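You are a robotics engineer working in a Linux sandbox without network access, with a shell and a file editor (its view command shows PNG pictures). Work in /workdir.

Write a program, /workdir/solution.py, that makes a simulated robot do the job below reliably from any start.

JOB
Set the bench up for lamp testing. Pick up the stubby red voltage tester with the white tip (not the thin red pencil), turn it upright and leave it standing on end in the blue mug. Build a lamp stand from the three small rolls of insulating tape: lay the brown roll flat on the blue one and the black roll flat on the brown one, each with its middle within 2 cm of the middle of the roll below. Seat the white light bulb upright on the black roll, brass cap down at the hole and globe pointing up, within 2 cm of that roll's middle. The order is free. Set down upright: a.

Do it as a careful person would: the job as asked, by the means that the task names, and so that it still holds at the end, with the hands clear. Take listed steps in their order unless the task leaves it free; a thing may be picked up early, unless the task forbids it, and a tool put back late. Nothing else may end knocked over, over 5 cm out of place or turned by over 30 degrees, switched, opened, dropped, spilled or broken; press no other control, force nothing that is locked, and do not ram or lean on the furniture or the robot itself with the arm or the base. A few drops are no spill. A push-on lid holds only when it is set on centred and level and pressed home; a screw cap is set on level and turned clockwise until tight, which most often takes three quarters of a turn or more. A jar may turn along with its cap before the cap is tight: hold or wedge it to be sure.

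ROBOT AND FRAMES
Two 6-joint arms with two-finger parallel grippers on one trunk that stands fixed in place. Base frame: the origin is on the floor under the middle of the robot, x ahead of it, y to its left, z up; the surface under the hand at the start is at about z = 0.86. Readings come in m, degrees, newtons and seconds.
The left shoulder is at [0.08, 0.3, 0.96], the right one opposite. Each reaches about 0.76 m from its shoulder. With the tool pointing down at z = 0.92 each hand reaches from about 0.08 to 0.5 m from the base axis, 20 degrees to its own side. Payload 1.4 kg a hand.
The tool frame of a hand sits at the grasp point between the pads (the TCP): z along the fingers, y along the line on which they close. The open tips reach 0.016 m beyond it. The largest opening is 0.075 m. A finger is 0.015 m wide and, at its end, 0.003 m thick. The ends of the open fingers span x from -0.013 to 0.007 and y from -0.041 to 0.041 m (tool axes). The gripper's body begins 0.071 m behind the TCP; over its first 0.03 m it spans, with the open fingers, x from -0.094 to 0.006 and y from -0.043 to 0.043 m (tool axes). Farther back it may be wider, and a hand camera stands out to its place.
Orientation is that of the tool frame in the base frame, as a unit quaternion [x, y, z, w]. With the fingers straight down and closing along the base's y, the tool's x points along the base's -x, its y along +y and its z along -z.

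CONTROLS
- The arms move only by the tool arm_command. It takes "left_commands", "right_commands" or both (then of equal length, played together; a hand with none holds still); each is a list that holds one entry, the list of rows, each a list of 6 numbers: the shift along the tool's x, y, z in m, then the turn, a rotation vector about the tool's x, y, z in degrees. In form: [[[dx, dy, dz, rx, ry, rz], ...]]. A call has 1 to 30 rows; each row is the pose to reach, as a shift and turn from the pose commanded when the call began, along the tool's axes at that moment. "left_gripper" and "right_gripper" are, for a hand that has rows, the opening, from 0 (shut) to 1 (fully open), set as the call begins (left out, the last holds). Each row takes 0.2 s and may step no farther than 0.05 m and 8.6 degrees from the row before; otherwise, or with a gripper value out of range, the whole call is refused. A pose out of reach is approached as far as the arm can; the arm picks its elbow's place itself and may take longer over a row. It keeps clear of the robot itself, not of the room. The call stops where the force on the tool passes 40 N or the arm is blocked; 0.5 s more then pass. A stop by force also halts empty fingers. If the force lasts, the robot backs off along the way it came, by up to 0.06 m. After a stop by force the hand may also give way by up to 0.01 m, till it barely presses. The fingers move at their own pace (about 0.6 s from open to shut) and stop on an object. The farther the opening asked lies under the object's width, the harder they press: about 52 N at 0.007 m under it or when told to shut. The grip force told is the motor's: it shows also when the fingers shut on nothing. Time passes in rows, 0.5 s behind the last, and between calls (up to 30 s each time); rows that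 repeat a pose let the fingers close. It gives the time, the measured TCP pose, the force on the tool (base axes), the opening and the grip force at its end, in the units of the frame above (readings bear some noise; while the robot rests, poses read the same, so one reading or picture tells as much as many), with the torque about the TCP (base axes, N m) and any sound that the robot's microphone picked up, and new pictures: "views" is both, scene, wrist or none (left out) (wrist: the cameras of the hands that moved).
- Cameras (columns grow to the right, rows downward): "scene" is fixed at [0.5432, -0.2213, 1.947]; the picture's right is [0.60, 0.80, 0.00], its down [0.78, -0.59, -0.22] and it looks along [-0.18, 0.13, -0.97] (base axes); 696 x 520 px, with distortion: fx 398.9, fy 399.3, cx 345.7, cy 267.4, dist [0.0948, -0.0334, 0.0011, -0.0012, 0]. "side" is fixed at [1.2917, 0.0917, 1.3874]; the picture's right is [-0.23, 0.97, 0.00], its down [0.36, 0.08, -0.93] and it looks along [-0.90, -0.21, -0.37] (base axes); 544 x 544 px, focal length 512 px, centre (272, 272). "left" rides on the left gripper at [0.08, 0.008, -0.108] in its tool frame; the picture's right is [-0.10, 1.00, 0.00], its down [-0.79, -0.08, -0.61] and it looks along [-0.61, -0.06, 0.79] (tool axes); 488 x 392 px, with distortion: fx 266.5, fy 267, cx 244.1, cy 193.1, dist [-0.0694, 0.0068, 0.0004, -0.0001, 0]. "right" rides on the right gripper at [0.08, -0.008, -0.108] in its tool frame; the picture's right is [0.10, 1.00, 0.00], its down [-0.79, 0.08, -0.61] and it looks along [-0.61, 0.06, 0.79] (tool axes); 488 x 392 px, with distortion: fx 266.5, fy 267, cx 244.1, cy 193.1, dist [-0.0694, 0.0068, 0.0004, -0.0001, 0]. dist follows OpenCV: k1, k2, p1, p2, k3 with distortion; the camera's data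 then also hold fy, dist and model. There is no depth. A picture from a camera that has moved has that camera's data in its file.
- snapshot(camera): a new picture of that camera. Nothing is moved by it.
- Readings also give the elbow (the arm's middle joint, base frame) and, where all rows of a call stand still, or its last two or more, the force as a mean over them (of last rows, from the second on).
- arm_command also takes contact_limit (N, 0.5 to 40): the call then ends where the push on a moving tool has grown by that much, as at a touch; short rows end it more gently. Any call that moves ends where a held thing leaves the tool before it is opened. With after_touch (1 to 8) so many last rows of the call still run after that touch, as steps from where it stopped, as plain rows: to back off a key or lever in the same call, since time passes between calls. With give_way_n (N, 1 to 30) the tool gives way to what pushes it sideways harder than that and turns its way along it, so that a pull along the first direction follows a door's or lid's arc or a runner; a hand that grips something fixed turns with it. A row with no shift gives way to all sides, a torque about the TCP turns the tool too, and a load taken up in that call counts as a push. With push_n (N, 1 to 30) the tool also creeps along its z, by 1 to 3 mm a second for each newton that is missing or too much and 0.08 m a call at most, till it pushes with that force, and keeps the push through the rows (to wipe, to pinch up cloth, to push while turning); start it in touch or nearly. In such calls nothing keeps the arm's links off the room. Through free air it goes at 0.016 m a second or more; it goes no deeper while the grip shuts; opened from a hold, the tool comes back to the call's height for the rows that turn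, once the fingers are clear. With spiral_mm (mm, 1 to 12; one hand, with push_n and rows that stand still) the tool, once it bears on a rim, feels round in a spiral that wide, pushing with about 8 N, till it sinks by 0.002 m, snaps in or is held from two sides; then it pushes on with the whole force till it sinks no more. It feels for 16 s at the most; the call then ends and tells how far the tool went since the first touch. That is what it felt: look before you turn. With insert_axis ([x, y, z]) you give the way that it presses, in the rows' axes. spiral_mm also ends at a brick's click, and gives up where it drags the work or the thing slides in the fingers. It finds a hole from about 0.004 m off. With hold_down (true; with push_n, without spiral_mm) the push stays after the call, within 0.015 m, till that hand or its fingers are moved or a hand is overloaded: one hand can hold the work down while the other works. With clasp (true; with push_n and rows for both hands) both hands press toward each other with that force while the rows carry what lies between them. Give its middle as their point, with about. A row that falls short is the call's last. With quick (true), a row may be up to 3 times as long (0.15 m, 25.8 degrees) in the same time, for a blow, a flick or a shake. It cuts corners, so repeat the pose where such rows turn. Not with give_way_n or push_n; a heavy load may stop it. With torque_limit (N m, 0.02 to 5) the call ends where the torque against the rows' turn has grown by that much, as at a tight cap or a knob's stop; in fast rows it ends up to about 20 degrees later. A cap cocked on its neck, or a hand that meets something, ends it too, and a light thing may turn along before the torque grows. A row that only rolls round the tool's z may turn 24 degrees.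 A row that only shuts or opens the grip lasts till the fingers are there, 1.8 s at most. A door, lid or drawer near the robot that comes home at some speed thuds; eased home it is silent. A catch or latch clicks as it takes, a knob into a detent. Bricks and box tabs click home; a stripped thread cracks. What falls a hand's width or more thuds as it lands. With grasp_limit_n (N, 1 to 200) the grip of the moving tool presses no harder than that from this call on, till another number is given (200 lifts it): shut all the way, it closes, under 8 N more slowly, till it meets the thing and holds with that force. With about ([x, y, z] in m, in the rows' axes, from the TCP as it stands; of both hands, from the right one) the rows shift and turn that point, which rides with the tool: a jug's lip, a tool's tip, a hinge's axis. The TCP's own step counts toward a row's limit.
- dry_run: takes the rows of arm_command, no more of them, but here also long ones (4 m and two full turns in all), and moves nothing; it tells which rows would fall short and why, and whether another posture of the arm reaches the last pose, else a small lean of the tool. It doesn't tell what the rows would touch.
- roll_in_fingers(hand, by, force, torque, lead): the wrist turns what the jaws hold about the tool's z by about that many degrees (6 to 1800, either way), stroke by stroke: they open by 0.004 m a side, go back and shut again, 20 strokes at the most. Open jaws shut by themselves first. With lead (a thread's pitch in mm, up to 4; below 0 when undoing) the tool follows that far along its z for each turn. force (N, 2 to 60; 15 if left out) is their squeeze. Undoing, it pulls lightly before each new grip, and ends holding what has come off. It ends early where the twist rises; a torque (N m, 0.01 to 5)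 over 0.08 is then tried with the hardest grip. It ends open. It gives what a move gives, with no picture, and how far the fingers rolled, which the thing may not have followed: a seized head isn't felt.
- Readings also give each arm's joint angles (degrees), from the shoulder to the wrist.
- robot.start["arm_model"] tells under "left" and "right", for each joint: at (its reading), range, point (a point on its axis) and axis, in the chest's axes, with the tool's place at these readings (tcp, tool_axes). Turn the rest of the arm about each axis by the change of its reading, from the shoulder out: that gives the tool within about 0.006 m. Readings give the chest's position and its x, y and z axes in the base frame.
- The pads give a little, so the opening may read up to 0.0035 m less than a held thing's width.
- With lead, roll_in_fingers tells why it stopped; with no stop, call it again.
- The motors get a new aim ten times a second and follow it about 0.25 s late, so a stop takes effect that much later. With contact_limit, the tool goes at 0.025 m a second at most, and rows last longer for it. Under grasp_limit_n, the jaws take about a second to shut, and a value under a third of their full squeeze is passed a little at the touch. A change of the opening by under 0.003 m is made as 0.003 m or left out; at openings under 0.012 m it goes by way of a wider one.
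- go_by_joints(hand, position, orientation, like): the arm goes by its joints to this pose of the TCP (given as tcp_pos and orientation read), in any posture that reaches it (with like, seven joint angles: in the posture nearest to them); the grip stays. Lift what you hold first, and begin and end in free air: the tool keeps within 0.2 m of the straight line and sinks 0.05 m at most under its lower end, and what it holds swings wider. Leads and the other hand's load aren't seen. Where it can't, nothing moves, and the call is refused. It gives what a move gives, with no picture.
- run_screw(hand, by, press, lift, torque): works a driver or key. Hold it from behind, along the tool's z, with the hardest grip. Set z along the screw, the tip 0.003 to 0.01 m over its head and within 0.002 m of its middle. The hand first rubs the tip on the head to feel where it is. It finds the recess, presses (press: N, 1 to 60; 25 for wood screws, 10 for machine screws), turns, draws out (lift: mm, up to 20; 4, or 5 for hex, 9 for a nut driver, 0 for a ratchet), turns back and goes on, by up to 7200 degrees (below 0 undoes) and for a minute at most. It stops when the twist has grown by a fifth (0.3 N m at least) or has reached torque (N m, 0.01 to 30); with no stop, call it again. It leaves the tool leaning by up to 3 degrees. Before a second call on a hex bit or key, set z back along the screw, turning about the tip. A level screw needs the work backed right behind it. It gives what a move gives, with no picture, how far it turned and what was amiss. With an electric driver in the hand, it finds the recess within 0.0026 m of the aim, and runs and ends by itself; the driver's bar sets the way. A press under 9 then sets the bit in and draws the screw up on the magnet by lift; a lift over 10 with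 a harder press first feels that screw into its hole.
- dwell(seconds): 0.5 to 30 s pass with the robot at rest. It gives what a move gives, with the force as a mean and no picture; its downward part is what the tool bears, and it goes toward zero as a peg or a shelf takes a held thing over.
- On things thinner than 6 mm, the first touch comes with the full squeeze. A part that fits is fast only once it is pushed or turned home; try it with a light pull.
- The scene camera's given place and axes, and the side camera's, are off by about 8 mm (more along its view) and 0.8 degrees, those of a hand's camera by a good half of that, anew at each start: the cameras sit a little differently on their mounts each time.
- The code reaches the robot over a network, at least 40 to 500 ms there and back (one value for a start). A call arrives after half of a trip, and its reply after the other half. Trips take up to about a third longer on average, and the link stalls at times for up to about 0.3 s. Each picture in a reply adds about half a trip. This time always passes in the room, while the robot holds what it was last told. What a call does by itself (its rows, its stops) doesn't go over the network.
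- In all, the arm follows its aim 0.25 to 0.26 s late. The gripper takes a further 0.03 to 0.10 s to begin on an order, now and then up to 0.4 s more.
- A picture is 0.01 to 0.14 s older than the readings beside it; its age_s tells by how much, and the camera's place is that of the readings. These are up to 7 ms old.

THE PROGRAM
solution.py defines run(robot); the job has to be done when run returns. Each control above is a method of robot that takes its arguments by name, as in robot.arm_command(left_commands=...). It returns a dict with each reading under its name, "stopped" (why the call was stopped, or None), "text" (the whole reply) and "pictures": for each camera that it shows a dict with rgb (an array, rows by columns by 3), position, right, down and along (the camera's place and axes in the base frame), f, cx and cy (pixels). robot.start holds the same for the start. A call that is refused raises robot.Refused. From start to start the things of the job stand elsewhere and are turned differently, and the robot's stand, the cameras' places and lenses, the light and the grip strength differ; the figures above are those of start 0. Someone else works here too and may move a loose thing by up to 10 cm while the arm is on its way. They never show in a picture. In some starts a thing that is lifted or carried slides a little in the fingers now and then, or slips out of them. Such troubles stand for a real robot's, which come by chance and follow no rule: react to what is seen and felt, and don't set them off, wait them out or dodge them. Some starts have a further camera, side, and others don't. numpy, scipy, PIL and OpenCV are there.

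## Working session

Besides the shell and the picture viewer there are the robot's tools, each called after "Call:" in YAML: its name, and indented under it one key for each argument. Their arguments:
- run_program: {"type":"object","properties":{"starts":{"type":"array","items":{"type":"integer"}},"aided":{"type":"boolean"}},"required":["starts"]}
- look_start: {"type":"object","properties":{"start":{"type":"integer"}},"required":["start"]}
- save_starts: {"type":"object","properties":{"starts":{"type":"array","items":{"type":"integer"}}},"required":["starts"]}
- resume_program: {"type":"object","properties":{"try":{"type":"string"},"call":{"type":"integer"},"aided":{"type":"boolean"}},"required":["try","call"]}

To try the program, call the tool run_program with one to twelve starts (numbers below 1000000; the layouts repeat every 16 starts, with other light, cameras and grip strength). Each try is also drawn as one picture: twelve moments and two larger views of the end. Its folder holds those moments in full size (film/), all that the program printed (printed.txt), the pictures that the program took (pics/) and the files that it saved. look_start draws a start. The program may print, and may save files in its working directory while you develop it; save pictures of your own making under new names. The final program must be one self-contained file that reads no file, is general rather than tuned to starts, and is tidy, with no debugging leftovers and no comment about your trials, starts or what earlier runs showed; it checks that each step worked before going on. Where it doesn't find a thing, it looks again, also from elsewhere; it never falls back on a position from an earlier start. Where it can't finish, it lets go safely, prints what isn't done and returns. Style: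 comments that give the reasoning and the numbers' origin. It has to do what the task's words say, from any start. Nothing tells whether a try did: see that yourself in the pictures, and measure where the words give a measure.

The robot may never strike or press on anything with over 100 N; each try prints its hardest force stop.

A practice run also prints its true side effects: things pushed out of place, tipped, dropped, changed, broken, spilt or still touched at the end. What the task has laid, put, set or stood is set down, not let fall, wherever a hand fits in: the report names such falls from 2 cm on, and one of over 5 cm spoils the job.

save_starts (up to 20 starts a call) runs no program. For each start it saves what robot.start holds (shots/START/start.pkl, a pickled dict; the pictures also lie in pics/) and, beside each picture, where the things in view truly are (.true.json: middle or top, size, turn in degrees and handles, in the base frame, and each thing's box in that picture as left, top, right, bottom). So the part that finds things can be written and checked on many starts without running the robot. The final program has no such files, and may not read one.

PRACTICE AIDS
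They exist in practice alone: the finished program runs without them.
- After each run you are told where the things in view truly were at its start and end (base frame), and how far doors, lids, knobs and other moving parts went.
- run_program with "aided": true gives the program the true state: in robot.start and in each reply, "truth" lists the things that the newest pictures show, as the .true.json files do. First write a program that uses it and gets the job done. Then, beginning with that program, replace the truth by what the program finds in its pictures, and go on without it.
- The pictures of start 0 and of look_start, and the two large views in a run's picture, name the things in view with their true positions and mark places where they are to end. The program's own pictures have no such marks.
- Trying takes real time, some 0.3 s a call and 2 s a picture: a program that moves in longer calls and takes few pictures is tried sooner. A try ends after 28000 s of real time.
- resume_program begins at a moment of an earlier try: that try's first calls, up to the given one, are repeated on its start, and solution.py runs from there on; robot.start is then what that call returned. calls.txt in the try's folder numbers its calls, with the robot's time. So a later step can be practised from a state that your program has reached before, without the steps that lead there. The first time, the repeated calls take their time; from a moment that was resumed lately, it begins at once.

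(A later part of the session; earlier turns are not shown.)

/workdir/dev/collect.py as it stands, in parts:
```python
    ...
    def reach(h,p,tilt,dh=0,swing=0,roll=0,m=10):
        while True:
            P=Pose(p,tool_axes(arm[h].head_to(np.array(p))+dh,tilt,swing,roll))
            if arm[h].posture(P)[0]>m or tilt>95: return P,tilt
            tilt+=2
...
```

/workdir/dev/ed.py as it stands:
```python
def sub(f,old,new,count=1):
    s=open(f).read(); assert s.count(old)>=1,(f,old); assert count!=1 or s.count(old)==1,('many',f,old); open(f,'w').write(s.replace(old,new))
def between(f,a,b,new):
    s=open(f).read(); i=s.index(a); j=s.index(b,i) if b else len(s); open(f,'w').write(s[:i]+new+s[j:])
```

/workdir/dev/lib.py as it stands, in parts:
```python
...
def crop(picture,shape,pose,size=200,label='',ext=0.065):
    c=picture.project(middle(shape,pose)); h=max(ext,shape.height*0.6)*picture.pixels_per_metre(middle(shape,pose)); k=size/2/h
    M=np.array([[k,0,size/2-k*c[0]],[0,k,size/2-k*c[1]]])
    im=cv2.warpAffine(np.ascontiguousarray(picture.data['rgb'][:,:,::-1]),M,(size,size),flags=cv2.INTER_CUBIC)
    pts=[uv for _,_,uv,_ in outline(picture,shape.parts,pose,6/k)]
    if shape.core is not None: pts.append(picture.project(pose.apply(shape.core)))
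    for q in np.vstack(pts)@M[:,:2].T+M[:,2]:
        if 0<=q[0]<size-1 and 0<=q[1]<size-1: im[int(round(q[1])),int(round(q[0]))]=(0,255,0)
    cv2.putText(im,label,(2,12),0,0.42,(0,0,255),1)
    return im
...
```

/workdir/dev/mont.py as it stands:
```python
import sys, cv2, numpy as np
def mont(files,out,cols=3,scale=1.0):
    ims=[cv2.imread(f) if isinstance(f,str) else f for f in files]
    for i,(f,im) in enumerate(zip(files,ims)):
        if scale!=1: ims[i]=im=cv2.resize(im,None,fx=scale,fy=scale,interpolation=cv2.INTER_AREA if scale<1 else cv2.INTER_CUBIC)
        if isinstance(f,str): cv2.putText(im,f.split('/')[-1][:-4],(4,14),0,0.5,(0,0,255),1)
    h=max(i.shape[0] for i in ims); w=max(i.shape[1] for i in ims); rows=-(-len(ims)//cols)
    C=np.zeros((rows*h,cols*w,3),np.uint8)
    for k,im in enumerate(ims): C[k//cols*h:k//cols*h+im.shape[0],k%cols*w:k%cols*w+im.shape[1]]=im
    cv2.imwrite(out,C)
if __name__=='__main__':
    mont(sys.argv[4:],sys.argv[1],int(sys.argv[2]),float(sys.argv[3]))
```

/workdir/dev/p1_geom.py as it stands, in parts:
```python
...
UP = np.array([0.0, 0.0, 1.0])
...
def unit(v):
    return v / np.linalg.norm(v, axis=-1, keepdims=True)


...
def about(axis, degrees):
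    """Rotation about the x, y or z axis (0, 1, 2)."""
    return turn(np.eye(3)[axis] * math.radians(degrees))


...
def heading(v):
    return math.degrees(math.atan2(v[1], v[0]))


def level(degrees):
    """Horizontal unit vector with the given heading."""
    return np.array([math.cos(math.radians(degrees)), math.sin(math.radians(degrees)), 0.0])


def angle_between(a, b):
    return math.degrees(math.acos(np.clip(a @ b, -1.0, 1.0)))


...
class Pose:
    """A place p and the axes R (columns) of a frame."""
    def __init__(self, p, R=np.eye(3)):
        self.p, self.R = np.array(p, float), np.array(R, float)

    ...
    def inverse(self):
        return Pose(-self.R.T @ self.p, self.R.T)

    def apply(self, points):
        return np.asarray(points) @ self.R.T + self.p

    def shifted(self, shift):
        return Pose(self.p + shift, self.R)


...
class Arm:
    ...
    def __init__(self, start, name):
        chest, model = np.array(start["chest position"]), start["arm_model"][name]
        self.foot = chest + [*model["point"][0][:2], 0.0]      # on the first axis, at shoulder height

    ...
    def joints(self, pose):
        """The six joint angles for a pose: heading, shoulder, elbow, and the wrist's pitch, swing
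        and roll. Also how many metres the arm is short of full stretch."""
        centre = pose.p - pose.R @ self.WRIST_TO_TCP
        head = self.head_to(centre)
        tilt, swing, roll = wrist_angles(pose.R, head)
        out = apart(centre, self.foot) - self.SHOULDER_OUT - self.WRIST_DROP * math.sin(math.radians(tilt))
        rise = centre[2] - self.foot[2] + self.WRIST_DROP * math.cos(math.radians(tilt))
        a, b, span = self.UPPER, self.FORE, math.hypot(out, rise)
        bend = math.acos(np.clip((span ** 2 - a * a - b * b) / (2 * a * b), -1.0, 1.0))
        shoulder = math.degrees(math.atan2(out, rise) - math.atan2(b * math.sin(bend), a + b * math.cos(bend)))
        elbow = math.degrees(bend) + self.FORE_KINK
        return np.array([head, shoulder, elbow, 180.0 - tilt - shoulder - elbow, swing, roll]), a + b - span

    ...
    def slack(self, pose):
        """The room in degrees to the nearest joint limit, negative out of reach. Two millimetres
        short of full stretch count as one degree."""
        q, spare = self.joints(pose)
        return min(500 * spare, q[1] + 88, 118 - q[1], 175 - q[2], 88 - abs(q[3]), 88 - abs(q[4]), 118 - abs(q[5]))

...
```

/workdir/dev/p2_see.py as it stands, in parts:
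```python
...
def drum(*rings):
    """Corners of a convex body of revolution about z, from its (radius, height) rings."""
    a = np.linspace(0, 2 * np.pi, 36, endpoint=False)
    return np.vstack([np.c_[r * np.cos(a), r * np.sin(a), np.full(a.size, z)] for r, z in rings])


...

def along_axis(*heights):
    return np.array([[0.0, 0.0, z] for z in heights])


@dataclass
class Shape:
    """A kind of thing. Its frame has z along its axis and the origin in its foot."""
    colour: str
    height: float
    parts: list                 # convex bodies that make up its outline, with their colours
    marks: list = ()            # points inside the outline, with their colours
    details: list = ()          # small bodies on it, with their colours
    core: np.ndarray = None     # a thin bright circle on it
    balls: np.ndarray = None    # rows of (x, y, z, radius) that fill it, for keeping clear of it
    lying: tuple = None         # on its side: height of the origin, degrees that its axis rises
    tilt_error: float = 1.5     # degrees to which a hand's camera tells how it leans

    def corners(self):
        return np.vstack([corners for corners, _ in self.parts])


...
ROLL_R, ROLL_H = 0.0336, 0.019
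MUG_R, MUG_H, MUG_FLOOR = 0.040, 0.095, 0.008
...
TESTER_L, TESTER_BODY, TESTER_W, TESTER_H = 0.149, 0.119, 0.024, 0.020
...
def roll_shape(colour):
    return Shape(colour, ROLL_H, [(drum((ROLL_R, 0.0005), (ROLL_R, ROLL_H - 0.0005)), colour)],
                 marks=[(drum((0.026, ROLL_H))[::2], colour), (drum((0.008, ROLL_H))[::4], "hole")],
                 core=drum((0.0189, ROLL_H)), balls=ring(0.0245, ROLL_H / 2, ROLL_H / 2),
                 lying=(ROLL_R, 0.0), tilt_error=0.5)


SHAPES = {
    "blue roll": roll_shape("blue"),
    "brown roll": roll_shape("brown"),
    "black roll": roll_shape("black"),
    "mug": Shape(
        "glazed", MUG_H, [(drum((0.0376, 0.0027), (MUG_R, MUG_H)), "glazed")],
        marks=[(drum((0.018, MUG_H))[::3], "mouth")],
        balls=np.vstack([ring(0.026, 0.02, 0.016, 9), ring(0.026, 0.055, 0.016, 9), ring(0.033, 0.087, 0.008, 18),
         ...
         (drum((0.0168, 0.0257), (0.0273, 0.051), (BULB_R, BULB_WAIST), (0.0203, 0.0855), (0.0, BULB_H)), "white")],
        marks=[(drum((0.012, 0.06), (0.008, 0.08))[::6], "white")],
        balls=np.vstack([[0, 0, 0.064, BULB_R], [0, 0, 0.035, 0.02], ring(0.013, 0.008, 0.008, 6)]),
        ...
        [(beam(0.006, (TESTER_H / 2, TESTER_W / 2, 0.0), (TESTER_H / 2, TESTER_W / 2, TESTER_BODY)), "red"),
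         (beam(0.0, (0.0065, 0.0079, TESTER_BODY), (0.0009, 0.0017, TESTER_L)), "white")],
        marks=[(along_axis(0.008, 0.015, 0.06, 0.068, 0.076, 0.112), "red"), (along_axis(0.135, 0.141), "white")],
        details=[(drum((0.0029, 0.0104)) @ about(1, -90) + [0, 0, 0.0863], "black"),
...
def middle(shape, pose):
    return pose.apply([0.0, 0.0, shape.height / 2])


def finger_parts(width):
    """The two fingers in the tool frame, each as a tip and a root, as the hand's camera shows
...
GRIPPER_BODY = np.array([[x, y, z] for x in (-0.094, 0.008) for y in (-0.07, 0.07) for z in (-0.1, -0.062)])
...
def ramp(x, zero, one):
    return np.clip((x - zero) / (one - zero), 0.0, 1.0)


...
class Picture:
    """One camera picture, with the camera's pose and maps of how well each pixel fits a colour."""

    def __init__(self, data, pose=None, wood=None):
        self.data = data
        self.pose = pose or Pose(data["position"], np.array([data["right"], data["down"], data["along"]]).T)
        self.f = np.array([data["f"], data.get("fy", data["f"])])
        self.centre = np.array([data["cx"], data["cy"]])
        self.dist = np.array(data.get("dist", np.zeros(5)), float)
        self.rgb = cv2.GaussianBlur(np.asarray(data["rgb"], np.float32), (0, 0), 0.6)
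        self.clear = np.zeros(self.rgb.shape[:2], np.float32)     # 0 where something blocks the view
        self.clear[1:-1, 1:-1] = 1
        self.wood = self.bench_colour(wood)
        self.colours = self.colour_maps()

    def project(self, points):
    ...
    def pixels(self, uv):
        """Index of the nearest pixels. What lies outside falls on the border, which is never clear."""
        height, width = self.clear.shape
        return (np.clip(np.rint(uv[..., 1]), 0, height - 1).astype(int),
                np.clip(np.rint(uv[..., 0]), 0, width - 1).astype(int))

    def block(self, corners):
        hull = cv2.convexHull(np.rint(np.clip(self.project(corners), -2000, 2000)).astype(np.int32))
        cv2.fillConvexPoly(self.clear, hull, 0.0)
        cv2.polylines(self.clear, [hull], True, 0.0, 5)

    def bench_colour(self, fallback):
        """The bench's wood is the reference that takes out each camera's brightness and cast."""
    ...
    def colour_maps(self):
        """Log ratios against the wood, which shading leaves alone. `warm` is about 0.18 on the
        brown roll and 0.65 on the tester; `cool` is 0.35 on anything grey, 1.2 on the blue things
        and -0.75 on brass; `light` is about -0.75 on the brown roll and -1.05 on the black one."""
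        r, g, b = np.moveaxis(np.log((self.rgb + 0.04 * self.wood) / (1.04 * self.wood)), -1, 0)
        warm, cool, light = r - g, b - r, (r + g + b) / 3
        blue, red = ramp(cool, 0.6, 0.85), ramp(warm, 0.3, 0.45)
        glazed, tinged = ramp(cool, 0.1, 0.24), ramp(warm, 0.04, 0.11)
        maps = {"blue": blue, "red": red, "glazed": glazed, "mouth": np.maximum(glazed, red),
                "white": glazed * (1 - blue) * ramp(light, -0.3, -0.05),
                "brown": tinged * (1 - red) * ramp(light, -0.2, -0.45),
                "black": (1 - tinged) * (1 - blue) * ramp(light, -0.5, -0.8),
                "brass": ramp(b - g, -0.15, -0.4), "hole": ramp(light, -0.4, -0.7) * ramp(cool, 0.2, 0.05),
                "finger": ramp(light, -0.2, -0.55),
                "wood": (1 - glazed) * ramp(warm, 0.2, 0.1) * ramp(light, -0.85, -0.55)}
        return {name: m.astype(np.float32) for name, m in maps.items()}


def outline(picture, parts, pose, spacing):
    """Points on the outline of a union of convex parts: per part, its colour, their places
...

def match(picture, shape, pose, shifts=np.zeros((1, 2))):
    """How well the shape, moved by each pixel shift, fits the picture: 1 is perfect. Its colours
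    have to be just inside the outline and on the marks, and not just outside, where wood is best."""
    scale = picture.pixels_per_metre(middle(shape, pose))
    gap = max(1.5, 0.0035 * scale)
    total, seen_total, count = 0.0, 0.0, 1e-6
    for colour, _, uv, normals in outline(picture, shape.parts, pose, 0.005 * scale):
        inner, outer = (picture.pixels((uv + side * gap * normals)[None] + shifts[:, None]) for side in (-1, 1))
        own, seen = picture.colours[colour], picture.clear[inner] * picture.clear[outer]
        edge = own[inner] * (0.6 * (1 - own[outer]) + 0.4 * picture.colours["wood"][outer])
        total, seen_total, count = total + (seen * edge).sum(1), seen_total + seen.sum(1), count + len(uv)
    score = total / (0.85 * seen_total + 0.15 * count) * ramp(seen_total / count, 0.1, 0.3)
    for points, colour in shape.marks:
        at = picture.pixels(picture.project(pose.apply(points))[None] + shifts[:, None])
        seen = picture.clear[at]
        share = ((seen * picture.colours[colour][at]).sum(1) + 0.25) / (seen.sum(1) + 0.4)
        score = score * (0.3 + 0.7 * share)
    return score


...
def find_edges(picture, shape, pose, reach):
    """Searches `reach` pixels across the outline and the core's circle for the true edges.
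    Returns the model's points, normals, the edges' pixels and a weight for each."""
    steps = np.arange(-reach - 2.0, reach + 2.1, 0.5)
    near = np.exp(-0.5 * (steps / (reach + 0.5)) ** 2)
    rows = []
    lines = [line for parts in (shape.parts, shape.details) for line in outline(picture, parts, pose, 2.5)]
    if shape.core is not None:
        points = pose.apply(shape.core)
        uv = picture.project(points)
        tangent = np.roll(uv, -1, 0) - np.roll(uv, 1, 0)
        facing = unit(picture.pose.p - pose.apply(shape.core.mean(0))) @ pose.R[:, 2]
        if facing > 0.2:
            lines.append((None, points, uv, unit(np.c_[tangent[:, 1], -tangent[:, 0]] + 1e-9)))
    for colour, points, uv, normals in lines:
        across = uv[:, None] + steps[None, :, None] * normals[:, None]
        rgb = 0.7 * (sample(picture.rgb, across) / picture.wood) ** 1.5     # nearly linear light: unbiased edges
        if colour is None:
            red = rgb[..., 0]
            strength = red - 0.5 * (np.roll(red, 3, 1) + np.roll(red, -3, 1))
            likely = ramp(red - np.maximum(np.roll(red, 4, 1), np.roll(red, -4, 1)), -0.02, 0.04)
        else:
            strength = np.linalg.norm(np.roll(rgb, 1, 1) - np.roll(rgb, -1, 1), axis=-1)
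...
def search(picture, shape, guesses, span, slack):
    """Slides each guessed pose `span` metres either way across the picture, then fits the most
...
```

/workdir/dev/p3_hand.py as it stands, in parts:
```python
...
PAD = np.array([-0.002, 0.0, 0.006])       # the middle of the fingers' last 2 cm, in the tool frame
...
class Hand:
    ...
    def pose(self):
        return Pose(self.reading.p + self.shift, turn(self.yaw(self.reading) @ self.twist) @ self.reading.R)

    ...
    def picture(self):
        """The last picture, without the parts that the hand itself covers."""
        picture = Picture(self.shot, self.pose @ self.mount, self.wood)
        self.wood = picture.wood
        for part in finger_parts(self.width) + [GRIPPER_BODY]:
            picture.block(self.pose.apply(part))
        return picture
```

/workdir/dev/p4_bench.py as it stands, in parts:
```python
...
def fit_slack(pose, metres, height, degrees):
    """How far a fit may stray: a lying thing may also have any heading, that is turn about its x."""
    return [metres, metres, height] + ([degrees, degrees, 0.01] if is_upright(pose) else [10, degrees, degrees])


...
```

View /workdir/v/joint.png

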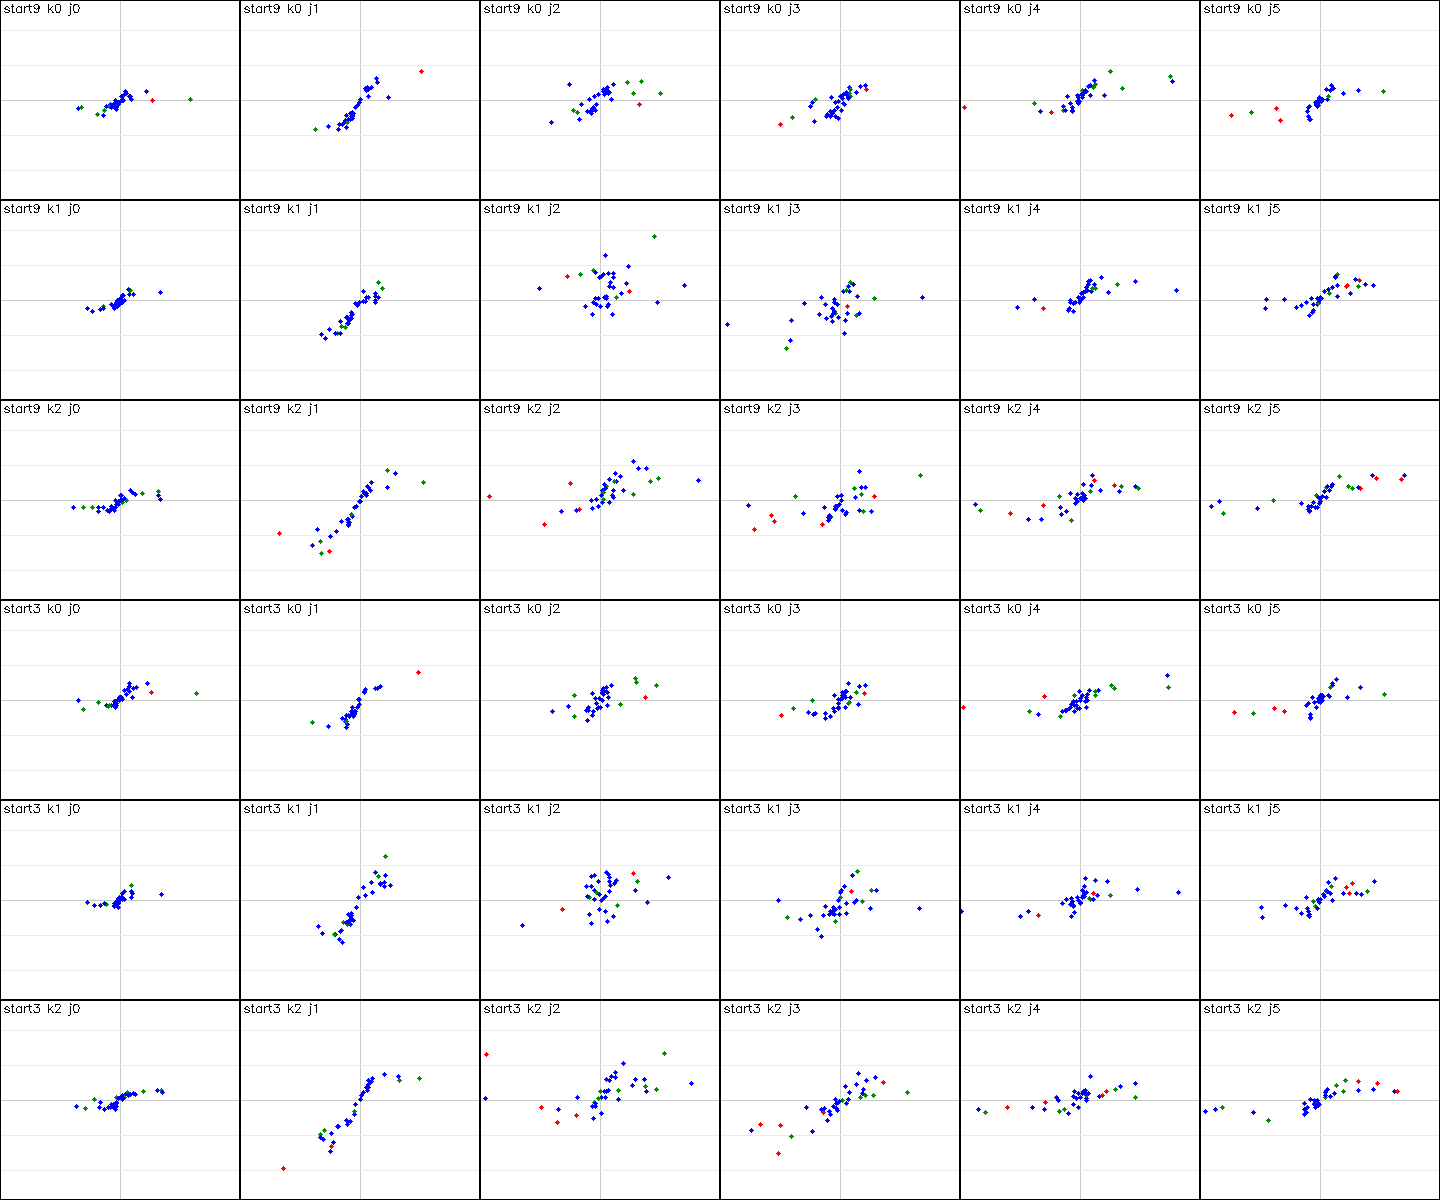

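```bash
cd /workdir/dev && cat > t_joint2.py <<'EOF'
import pickle,numpy as np
np.set_printoptions(precision=2,suppress=True,linewidth=170)
for run in ('007_start9','007_start3'):
    L=pickle.load(open(f'../runs/{run}/log.pkl','rb'))
    for k in range(3):
        out=[]
        for j in range(6):
            xy=np.array([(b['q'][j]-a['meas'][j],b['q'][j]-b['meas'][j]) for a,b in zip(L,L[1:]) if b['tag']==(k,'rand')])
            mv=xy[:,0]-xy[:,1]; up=xy[mv>0.3,1]; dn=xy[mv<-0.3,1]
            out.append(f'{(np.median(up)-np.median(dn))/2:.2f}({(np.median(up)+np.median(dn))/2:+.2f})')
        print(run,k,*out)
EOF
python t_joint2.py
cat >> lib.py <<'EOF'
def load_shots(run):
    out=pickle.load(open(f'/workdir/runs/{run}/shots.pkl','rb'))
    for s in out:
        s['run']=run; s['shot']['rgb']=cv2.imdecode(s['shot']['rgb'],cv2.IMREAD_COLOR); s['pose']=Pose(*s['pose']); s['mount']=Pose(*s['mount'])
        s['hold']=Pose(*s['hold']) if s['hold'] else None; s['things']={n:Pose(*p) for n,p in s['things'].items()}
    return out
def shot_picture(s,with_load=False):
    pic=Picture(s['shot'],s['pose']@s['mount'])
    for part in finger_parts(s['width'])+[GRIPPER_BODY]: pic.block(s['pose'].apply(part))
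    if with_load and s['load']:
        for c,_ in SHAPES[s['load']].parts: pic.block((s['pose']@s['hold']).apply(c))
    return pic
EOF
cat > t_tip.py <<'EOF'
from lib import *
for run in ('004_start4','006_start2','006_start3','006_start9','006_start14'):
    for s in load_shots(run):
        if s['name']!='tester' or s['n']>(20 if run=='006_start2' else 50): continue
        pic=shot_picture(s); pose=s['pose']@s['hold'] if s['tag']=='hold' else s['things']['tester']
        rgb=np.log((pic.rgb+0.04*pic.wood)/(1.04*pic.wood)); o=[]
        for pt in ([0,0,0.128],[0,0,0.138],[0.01,0,0.113],[0.0167,0,0.0385],[0.01,0,0.1033],[-0.01,0.016,0.135]):
            r,g,b=rgb[pic.pixels(pic.project(pose.apply(pt)))]; o.append(f'[{r-g:5.2f} {b-r:5.2f} {(r+g+b)/3:5.2f}]')
        print(run[4:],s['n'],s['tag'],pic.wood.round(),*o)
EOF
python t_tip.py
```

```text
007_start9 0 0.15(-0.09) 0.52(-0.23) 0.24(-0.05) 0.22(-0.12) 0.30(+0.09) 0.28(-0.03)
007_start9 1 0.21(-0.03) 0.51(-0.44) -0.26(+0.44) 0.02(-0.39) 0.27(+0.05) 0.23(+0.17)
007_start9 2 0.18(-0.04) 0.75(-0.24) 0.33(+0.20) 0.22(-0.16) 0.33(+0.04) 0.39(+0.21)
007_start3 0 0.21(+0.06) 0.47(-0.11) 0.15(-0.07) 0.22(-0.15) 0.26(-0.01) 0.19(-0.05)
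007_start3 1 0.15(+0.02) 0.71(-0.25) -0.01(+0.27) 0.19(-0.28) 0.14(+0.03) 0.22(-0.02)
007_start3 2 0.20(-0.00) 0.81(-0.16) 0.30(+0.08) 0.46(-0.25) 0.21(-0.02) 0.28(-0.00)
start4 7 look [163. 142. 103.] [-0.11  0.35  0.34] [-0.12  0.35  0.41] [ 0.60 -0.55 -0.37] [-0.11  0.38 -1.00] [-0.13  0.31 -0.62] [ 0.01 -0.01 -0.02]
start4 14 look [163. 142. 102.] [-0.11  0.35  0.35] [-0.12  0.35  0.40] [ 0.64 -0.64 -0.44] [-0.13  0.37 -0.91] [-0.14  0.31 -0.93] [ 0.01  0.00 -0.01]
start4 21 look [180. 159. 117.] [-0.10  0.31 -0.25] [-0.11  0.33  0.06] [ 0.62 -0.67 -1.18] [-0.12  0.35 -0.94] [-0.11  0.20 -1.59] [ 0.03 -0.04 -0.20]
start4 24 hold [190. 166. 121.] [-0.11  0.32 -0.17] [-0.12  0.34  0.17] [ 0.46 -0.43 -1.30] [-0.11  0.35 -0.97] [-0.14  0.21 -1.74] [ 0.03  0.07 -0.94]
start4 26 hold [175. 153. 112.] [-0.12  0.33  0.01] [-0.11  0.33  0.10] [ 0.66 -0.70 -0.81] [-0.12  0.39 -0.68] [-0.16  0.31 -1.14] [-0.02  0.23 -0.86]
start4 31 hold [180. 152. 105.] [-0.13  0.33 -0.86] [-0.13  0.35 -0.45] [ 0.53 -0.50 -1.52] [-0.14  0.46 -0.95] [-0.12  0.31 -1.62] [-0.08  0.28 -1.15]
start2 8 look [193. 165. 118.] [-0.11  0.32  0.28] [-0.11  0.32  0.28] [ 0.65 -0.66 -0.45] [-0.12  0.38 -0.77] [-0.12  0.28 -0.76] [ 0.04 -0.07 -0.21]
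start2 11 look [167. 142. 102.] [-0.11  0.33  0.23] [-0.11  0.33  0.24] [ 0.65 -0.67 -0.45] [-0.12  0.37 -0.76] [-0.14  0.31 -0.78] [ 0.04 -0.06 -0.20]
start2 16 look [159. 135.  94.] [-0.11  0.32 -0.16] [-0.12  0.31 -0.21] [ 0.67 -0.66 -0.61] [-0.13  0.40 -0.70] [-0.14  0.33 -0.77] [ 0.02 -0.03 -0.58]
start2 19 hold [178. 151. 107.] [-0.00  0.04 -0.44] [-0.07  0.23 -0.63] [-0.09  0.26 -0.81] [ 0.66 -0.67 -0.34] [-0.09  0.28 -0.75] [-0.03  0.14 -0.91]
start3 7 look [170. 142. 103.] [ 0.43 -0.34 -0.51] [-0.11  0.33  0.32] [ 0.37 -0.26 -0.31] [-0.11  0.37 -1.02] [-0.02  0.18 -0.83] [ 0.02 -0.05 -0.10]
start3 10 look [176. 148. 107.] [ 0.48 -0.42 -0.37] [-0.12  0.34  0.31] [ 0.48 -0.42 -0.37] [-0.13  0.37 -1.15] [-0.12  0.31 -0.86] [ 0.02 -0.05 -0.11]
start3 13 look [163. 137.  98.] [ 0.55 -0.48 -0.49] [-0.11  0.33  0.29] [ 0.55 -0.48 -0.48] [-0.13  0.38 -1.16] [-0.08  0.28 -0.91] [ 0.06 -0.08 -0.11]
start3 18 look [166. 139. 100.] [ 0.42 -0.32 -0.81] [-0.11  0.32  0.12] [ 0.50 -0.46 -0.76] [-0.09  0.32 -1.35] [-0.09  0.30 -0.96] [ 0.06 -0.04 -0.16]
start3 21 hold [176. 148. 106.] [ 0.51 -0.47 -0.94] [-0.11  0.34  0.10] [ 0.38 -0.34 -0.82] [-0.08  0.34 -1.28] [-0.13  0.33 -0.98] [ 0.22 -0.14 -1.17]
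start3 26 hold [170. 144. 105.] [ 0.11  0.09 -0.37] [-0.11  0.32  0.18] [ 0.12  0.06 -0.40] [-0.09  0.34 -1.38] [-0.08  0.30 -0.81] [ 0.11 -0.05 -1.19]
start3 36 look [172. 145. 104.] [-0.10  0.32  0.27] [-0.12  0.33  0.32] [ 0.47 -0.43 -0.36] [-0.07  0.31 -1.10] [-0.15  0.31 -0.75] [ 0.02  0.02 -0.06]
start3 39 look [170. 143. 103.] [-0.11  0.33  0.29] [-0.12  0.34  0.33] [ 0.53 -0.47 -0.40] [-0.06  0.28 -1.22] [-0.12  0.32 -0.74] [ 0.02 -0.00 -0.10]
start3 45 look [164. 138.  99.] [-0.11  0.33 -0.03] [-0.12  0.35  0.16] [ 0.52 -0.46 -1.03] [-0.09  0.32 -1.04] [-0.11  0.17 -1.74] [ 0.04 -0.01 -0.28]
start9 7 look [203. 173. 124.] [-0.15  0.38  0.40] [-0.15  0.38  0.39] [ 0.67 -0.69 -0.43] [-0.12  0.39 -0.78] [-0.13  0.32 -0.76] [ 0.02 -0.02 -0.12]
start9 11 look [200. 171. 123.] [-0.12  0.35  0.38] [-0.11  0.34  0.37] [ 0.68 -0.68 -0.50] [-0.11  0.38 -0.78] [-0.14  0.32 -0.78] [ 0.02 -0.03 -0.15]
start9 16 look [199. 170. 122.] [-0.12  0.34  0.36] [-0.12  0.34  0.36] [ 0.70 -0.74 -0.68] [-0.12  0.37 -0.84] [-0.13  0.31 -1.10] [ 0.02 -0.03 -0.19]
start9 19 hold [194. 165. 118.] [-0.12  0.34  0.34] [-0.12  0.35  0.36] [ 0.71 -0.73 -0.66] [-0.09  0.37 -0.87] [-0.13  0.31 -1.22] [ 0.01 -0.02 -0.07]
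start9 24 hold [185. 156. 110.] [-0.13  0.36  0.41] [-0.13  0.36  0.45] [ 0.67 -0.67 -0.60] [-0.12  0.37 -0.70] [-0.12  0.30 -1.16] [-0.01  0.04  0.04]
start9 34 look [195. 167. 121.] [-0.11  0.34  0.39] [-0.11  0.34  0.40] [ 0.66 -0.65 -0.43] [-0.12  0.35 -0.84] [-0.14  0.28 -1.00] [ 0.02  0.01 -0.07]
start9 37 look [201. 173. 125.] [-0.11  0.34  0.38] [-0.12  0.34  0.38] [ 0.62 -0.58 -0.37] [-0.11  0.35 -0.89] [-0.13  0.29 -1.00] [ 0.01  0.01 -0.05]
start9 41 look [194. 165. 118.] [-0.11  0.34 -0.07] [-0.12  0.34 -0.03] [ 0.55 -0.46 -0.72] [-0.11  0.36 -0.84] [-0.12  0.27 -1.21] [ 0.03  0.02 -0.24]
start9 44 hold [197. 168. 120.] [-0.11  0.33 -0.21] [-0.12  0.33 -0.12] [ 0.54 -0.49 -1.13] [-0.09  0.34 -0.87] [-0.14  0.23 -1.42] [-0.01  0.17 -0.75]
start9 47 hold [223. 191. 138.] [-0.10  0.25 -0.79] [-0.10  0.29 -0.33] [ 0.47 -0.39 -1.44] [-0.11  0.37 -0.83] [-0.13  0.29 -1.28] [-0.05  0.24 -0.78]
start14 8 look [168. 144. 107.] [-0.11  0.31  0.29] [-0.12  0.31  0.29] [ 0.66 -0.67 -0.44] [-0.11  0.37 -0.74] [-0.13  0.30 -0.77] [ 0.04 -0.06 -0.25]
start14 12 look [173. 149. 109.] [-0.11  0.32  0.25] [-0.12  0.33  0.26] [ 0.67 -0.70 -0.46] [-0.12  0.38 -0.70] [-0.12  0.30 -0.80] [ 0.03 -0.05 -0.22]
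start14 15 look [168. 144. 105.] [-0.11  0.31 -0.09] [-0.11  0.30 -0.21] [ 0.68 -0.71 -0.60] [-0.13  0.38 -0.62] [-0.13  0.31 -0.73] [ 0.02 -0.02 -0.69]
start14 18 hold [179. 153. 112.] [-0.12  0.29 -0.68] [-0.10  0.29 -0.54] [ 0.50 -0.44 -1.24] [-0.11  0.37 -0.71] [-0.13  0.30 -0.92] [-0.04  0.18 -0.79]
start14 21 hold [180. 155. 115.] [-0.12  0.33 -0.47] [-0.10  0.28 -0.98] [ 0.34 -0.21 -0.80] [-0.11  0.38 -0.71] [-0.00  0.19 -0.70] [-0.08  0.29 -0.85]
start14 27 hold [171. 148. 112.] [-0.04  0.14 -1.34] [-0.03  0.15 -1.32] [ 0.25 -0.18 -1.30] [-0.19  0.70 -0.85] [-0.04  0.21 -1.01] [-0.05  0.22 -0.97]
start14 39 look [157. 143. 109.] [ 0.07 -0.20 -0.58] [ 0.03 -0.13 -0.44] [-0.02  0.04  0.08] [-0.01  0.05  0.19] [-0.04  0.09  0.27] [-0.09  0.27  0.14]
start14 45 look [178. 162. 125.] [ 0.03 -0.08 -0.26] [ 0.01 -0.02 -0.07] [-0.05  0.12  0.40] [-0.02  0.07  0.30] [-0.05  0.12  0.39] [-0.09  0.27  0.11]
```

```bash
cd /workdir/runs && ls 006_start14/pics | head -30 | tr '\n' ' '; ls 006_start3/pics | grep scene.png | tr '\n' ' '; python - <<'EOF'
import cv2,glob,numpy as np
a=sorted(glob.glob('006_start14/pics/*scene.png'))[4]; b=[f for f in sorted(glob.glob('006_start3/pics/*scene.png'))][3]
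print(a,b); cv2.imwrite('../v/two.png',np.hstack([cv2.imread(a),cv2.imread(b)]))
EOF
```

```text
000_left.json 000_left.png 000_right.json 000_right.png 000_scene.json 000_scene.png 000_side.json 000_side.png 002_right.json 002_right.png 005_left.json 005_left.png 007_scene.json 007_scene.png 011_left.json 011_left.png 016_left.json 016_left.png 020_left.json 020_left.png 024_left.json 024_left.png 025_scene.json 025_scene.png 028_left.json 028_left.png 032_scene.json 032_scene.png 036_left.json 036_left.png 000_scene.png 007_scene.png 029_scene.png 067_scene.png 091_scene.png 099_scene.png 104_scene.png 115_scene.png 132_scene.png 161_scene.png 192_scene.png 208_scene.png 006_start14/pics/048_scene.png 006_start3/pics/067_scene.png
```

View /workdir/v/two.png

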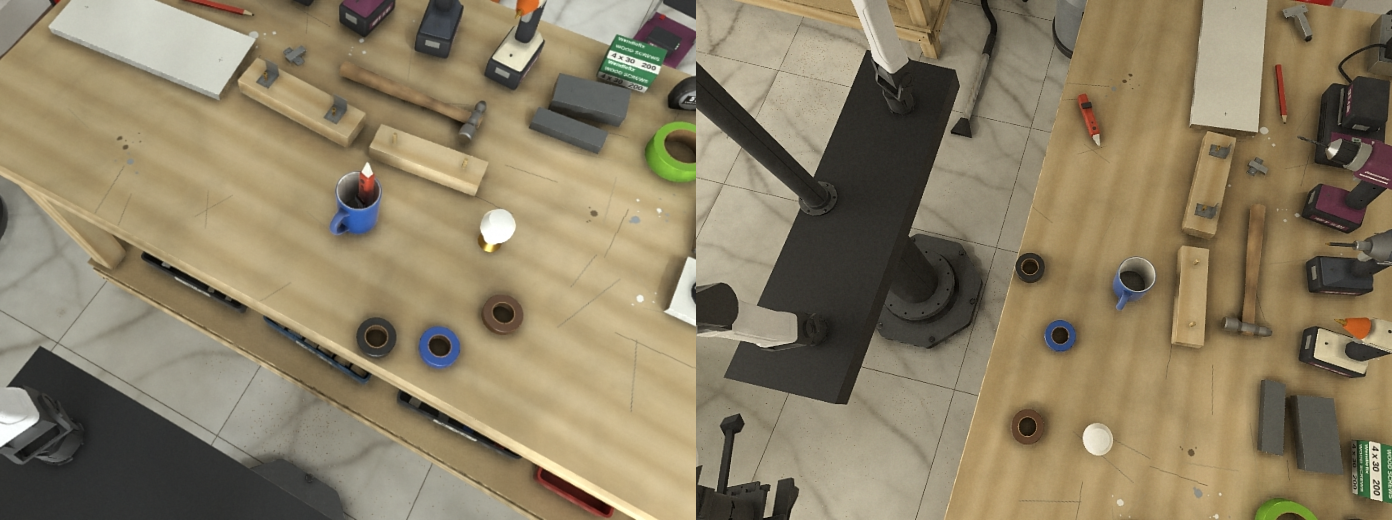

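```bash
cd /workdir/dev && python - <<'EOF'
from ed import *
# ---------------- geometry
sub('p1_geom.py','''        and roll. Also how many metres the arm is short of full stretch."""''','''        and roll. Also how many metres the arm is short of full stretch; the angles always keep
        5 mm of that, since a straight elbow cannot be steered."""''')
sub('p1_geom.py','bend = math.acos(np.clip((span ** 2 - a * a - b * b) / (2 * a * b), -1.0, 1.0))','bend = math.acos(max(-1.0, (min(span, a + b - 0.005) ** 2 - a * a - b * b) / (2 * a * b)))')
sub('p1_geom.py','''        """The room in degrees to the nearest joint limit, negative out of reach. Two millimetres
        short of full stretch count as one degree."""
        q, spare = self.joints(pose)
        return min(500 * spare,''','''        """The room in degrees to the nearest joint limit, negative out of reach. Two millimetres
        short of full stretch count as one degree."""
        q, spare = self.joints(pose)
        return min(500 * spare,''')
# ---------------- shapes
sub('p2_see.py','''def along_axis(*heights):
    return np.array([[0.0, 0.0, z] for z in heights])
''','''def along_axis(*heights):
    return np.array([[0.0, 0.0, z] for z in heights])


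def on_top(radius, height, colour):
    """Marks on a circle that faces up."""
    return drum((radius, height))[::3], UP, colour


def on_wall(radius, height, colour):
    """Marks on a circle that faces outward."""
    return drum((radius, height))[::2], drum((1.0, 0.0))[::2], colour
''')
sub('p2_see.py','''    marks: list = ()            # points inside the outline, with their colours''','''    marks: list = ()            # points inside the outline, the way they face (None: any) and their colour''')
sub('p2_see.py','''marks=[(drum((0.026, ROLL_H))[::2], colour), (drum((0.008, ROLL_H))[::4], "hole")],''','''marks=[on_top(0.026, ROLL_H, colour), on_top(0.008, ROLL_H, "hole"), on_wall(ROLL_R, ROLL_H / 2, colour)],''')
sub('p2_see.py','''marks=[(drum((0.018, MUG_H))[::3], "mouth")],''','''marks=[on_top(0.018, MUG_H, "mouth"), on_wall(0.039, 0.06, "blue")],''')
sub('p2_see.py','''marks=[(drum((0.012, 0.06), (0.008, 0.08))[::6], "white")],''','''marks=[(drum((0.012, 0.05), (0.012, 0.065))[::6], None, "white")],''')
sub('p2_see.py','''(0.0009, 0.0017, TESTER_L)), "white")],
        marks=[(along_axis(0.008, 0.015, 0.06, 0.068, 0.076, 0.112), "red"), (along_axis(0.135, 0.141), "white")],''','''(0.0009, 0.0017, TESTER_L)), "tip")],
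        marks=[(along_axis(0.008, 0.015, 0.06, 0.068, 0.076, 0.112), None, "red"), (along_axis(0.135, 0.141), None, "tip"),
               (along_axis(0.036, 0.0385, 0.041) + [0.0167, 0, 0], np.array([1.0, 0.0, 0.0]), "unred")],''')
sub('p2_see.py','def __init__(self, data, pose=None, wood=None):','def __init__(self, data, pose=None, wood=None, shade=0.0):')
sub('p2_see.py','''        self.wood = self.bench_colour(wood)
''','''        self.wood, self.shade = self.bench_colour(wood), shade
''')
sub('p2_see.py','''                "brown": tinged''','''                "tip": glazed * (1 - blue) * ramp(light + self.shade, -0.3, -0.05),
                "unred": ramp(warm, 0.45, 0.3) * ramp(light, -0.2, -0.45),
                "brown": tinged''')
sub('p2_see.py','''    for points, colour in shape.marks:
        at = picture.pixels(picture.project(pose.apply(points))[None] + shifts[:, None])
        seen = picture.clear[at]
        share = ((seen * picture.colours[colour][at]).sum(1) + 0.25) / (seen.sum(1) + 0.4)
        score = score * (0.3 + 0.7 * share)
    return score
''','''    eye = pose.inverse().apply(picture.pose.p)
    for points, normals, colour in shape.marks:
        if normals is not None:
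            points = points[(unit(eye - points) * normals).sum(1) > 0.45]     # not at a glancing angle
        if len(points):
            at = picture.pixels(picture.project(pose.apply(points))[None] + shifts[:, None])
            seen = picture.clear[at]
            share = ((seen * picture.colours[colour][at]).sum(1) + 0.3) / (seen.sum(1) + 0.4)
            score = score * (0.3 + 0.7 * share)
    return score
''')
sub('p3_hand.py','picture = Picture(self.shot, self.pose @ self.mount, self.wood)','picture = Picture(self.shot, self.pose @ self.mount, self.wood, shade=0.9)')
sub('lib.py',"pic=Picture(s['shot'],s['pose']@s['mount'])","pic=Picture(s['shot'],s['pose']@s['mount'],shade=0.9)")
EOF
cat > t_bench.py <<'EOF'
# usage: t_bench.py run names maxn  -> refit every shot near the recorded pose
from lib import *
run=sys.argv[1]; names=sys.argv[2].split(','); lo,hi=int(sys.argv[3]),int(sys.argv[4]); ims=[]
for s in load_shots(run):
    if not any(s['name'].startswith(n) for n in names) or not lo<=s['n']<=hi: continue
    shape=SHAPES[s['name']]
    if s['tag']=='hold':
        pic=shot_picture(s); tool,pad=s['pose'],Pose(PAD)
        g=[tool@pad@Pose([0,0,d],about(1,a))@pad.inverse()@s['hold'] for d in (0,-0.007,0.007) for a in (0,-10,10,-20,20)]
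        pose,sc=search(pic,shape,g,0.012,[0.008]*3+[6,6,2 if shape.details else 0.01]); known=tool@s['hold']
    else:
        pic=shot_picture(s,True); known=s['things'][s['name']]
        pose,sc=search(pic,shape,[known.shifted(d*pic.pose.R[:,2]) for d in (-0.007,0,0.007)],0.018,fit_slack(known,0.008,0.008,2))
    if pose is None: pose=known
    d=1000*(middle(shape,pose)-middle(shape,known))
    ims.append(crop(pic,shape,pose,240,f"{s['n']}{s['tag'][0]} {sc:.2f} {d[0]:.0f},{d[1]:.0f},{d[2]:.0f} a{angle_between(pose.R[:,2],known.R[:,2]):.1f}",0.05))
ims+=[np.zeros_like(ims[0])]*(-len(ims)%6)
cv2.imwrite('../v/b.jpg',np.vstack([np.hstack(ims[i:i+6]) for i in range(0,len(ims),6)]))
EOF
python t_bench.py 006_start2 br,bl,bu 130 218
```

```text
(no output)
```

View /workdir/v/b.jpg

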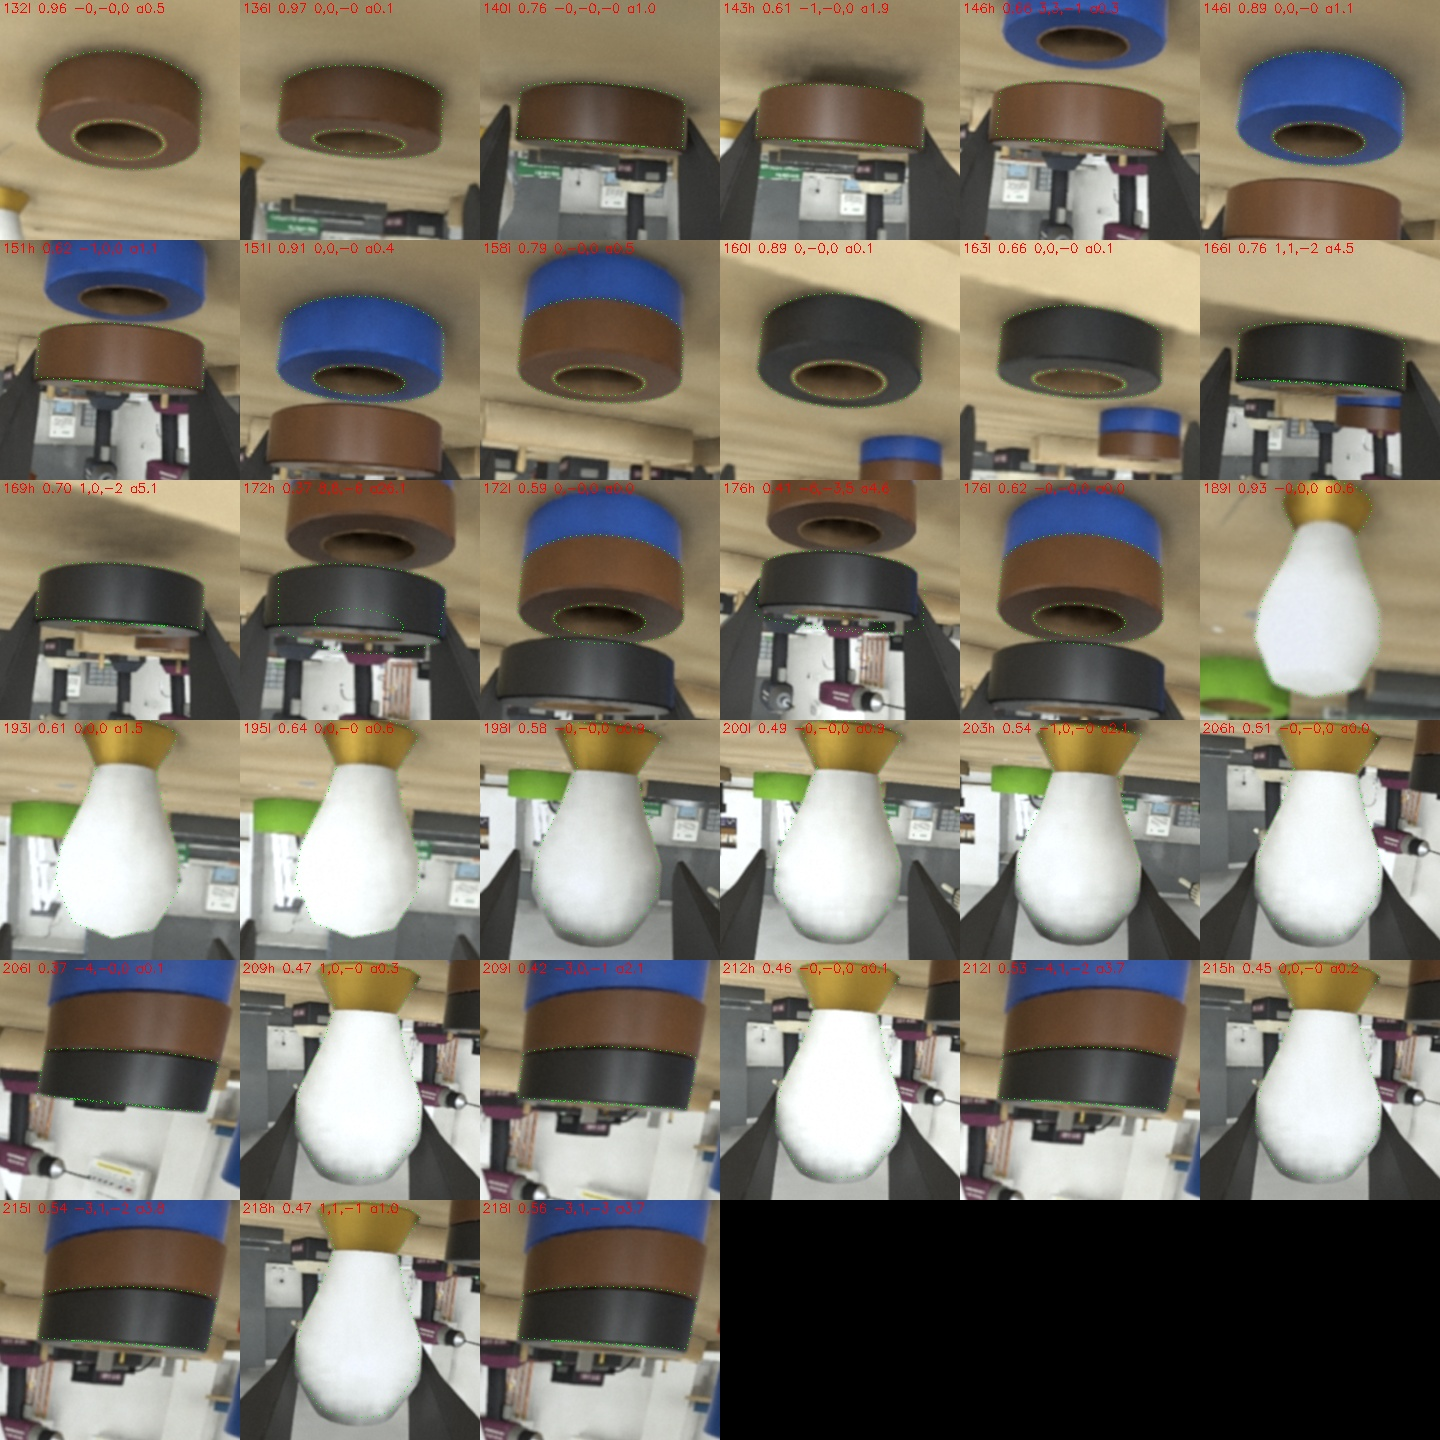

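```bash
cd /workdir/dev && python - <<'EOF'
from ed import *
sub('p2_see.py','''def match(picture, shape, pose, shifts=np.zeros((1, 2))):''','''def loop_normals(uv):
    """Outward normals of a closed loop of pixels."""
    tangent = np.roll(uv, -1, 0) - np.roll(uv, 1, 0)
    normals = unit(np.c_[tangent[:, 1], -tangent[:, 0]] + 1e-9)
    return normals * np.sign(((uv - uv.mean(0)) * normals).sum())


def is_glancing(picture, shape, pose):
    """Seen from under 13 degrees, a roll's glossy top mirrors the room and shows no colour."""
    return shape.core is not None and abs(unit(pose.inverse().apply(picture.pose.p) - ROLL_H * UP)[2]) < 0.22


def colour_outline(picture, shape, pose, spacing):
    """Where a thing's colours end: at its outline, or round the near wall of a glancing roll."""
    if not is_glancing(picture, shape, pose):
        return outline(picture, shape.parts, pose, spacing)
    eye = pose.inverse().apply(picture.pose.p)
    half = math.degrees(math.acos(ROLL_R / max(math.hypot(*eye[:2]), 0.04)))
    arc = np.array([ROLL_R * level(heading(eye) + a) for a in np.linspace(-half, half, 20)])
    side = along_axis(*np.linspace(0.0005, ROLL_H - 0.0005, 8))
    points = pose.apply(np.vstack([arc + side[0], arc[-1] + side[1:-1], (arc + side[-1])[::-1], arc[0] + side[-2:0:-1]]))
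    uv = picture.project(points)
    return [(shape.colour, points, uv, loop_normals(uv))]


def match(picture, shape, pose, shifts=np.zeros((1, 2))):''')
sub('p2_see.py','in outline(picture, shape.parts, pose, 0.005 * scale):','in colour_outline(picture, shape, pose, 0.005 * scale):')
between('p2_see.py','    lines = [line for parts in','    for colour, points, uv, normals in lines:','''    lines = colour_outline(picture, shape, pose, 2.5) + outline(picture, shape.details, pose, 2.5)
    if shape.core is not None and not is_glancing(picture, shape, pose):
        points = pose.apply(shape.core)
        lines.append((None, points, picture.project(points), loop_normals(picture.project(points))))
''')
sub('lib.py',"pts=[uv for _,_,uv,_ in outline(picture,shape.parts,pose,6/k)]","pts=[uv for _,_,uv,_ in colour_outline(picture,shape,pose,6/k)]")
sub('lib.py',"    if shape.core is not None: pts.append(","    if shape.core is not None and not is_glancing(picture,shape,pose): pts.append(")
sub('lib.py',"im[int(round(q[1])),int(round(q[0]))]=(0,255,0)\n","im[int(round(q[1])):int(round(q[1]))+2,int(round(q[0])):int(round(q[0]))+2]=(0,255,0)\n    if picture.rgb.shape[1]<500: im=im[::-1,::-1].copy()\n")
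EOF
python t_bench.py 006_start2 br,bl 130 218; cp ../v/b.jpg ../v/b1.jpg; python t_bench.py 006_start9 te,mu 0 100; python - <<'EOF'
import cv2,numpy as np
cv2.imwrite('../v/b.jpg',np.vstack([cv2.imread('../v/b1.jpg'),cv2.imread('../v/b.jpg')]))
EOF
```

```text
(no output)
```

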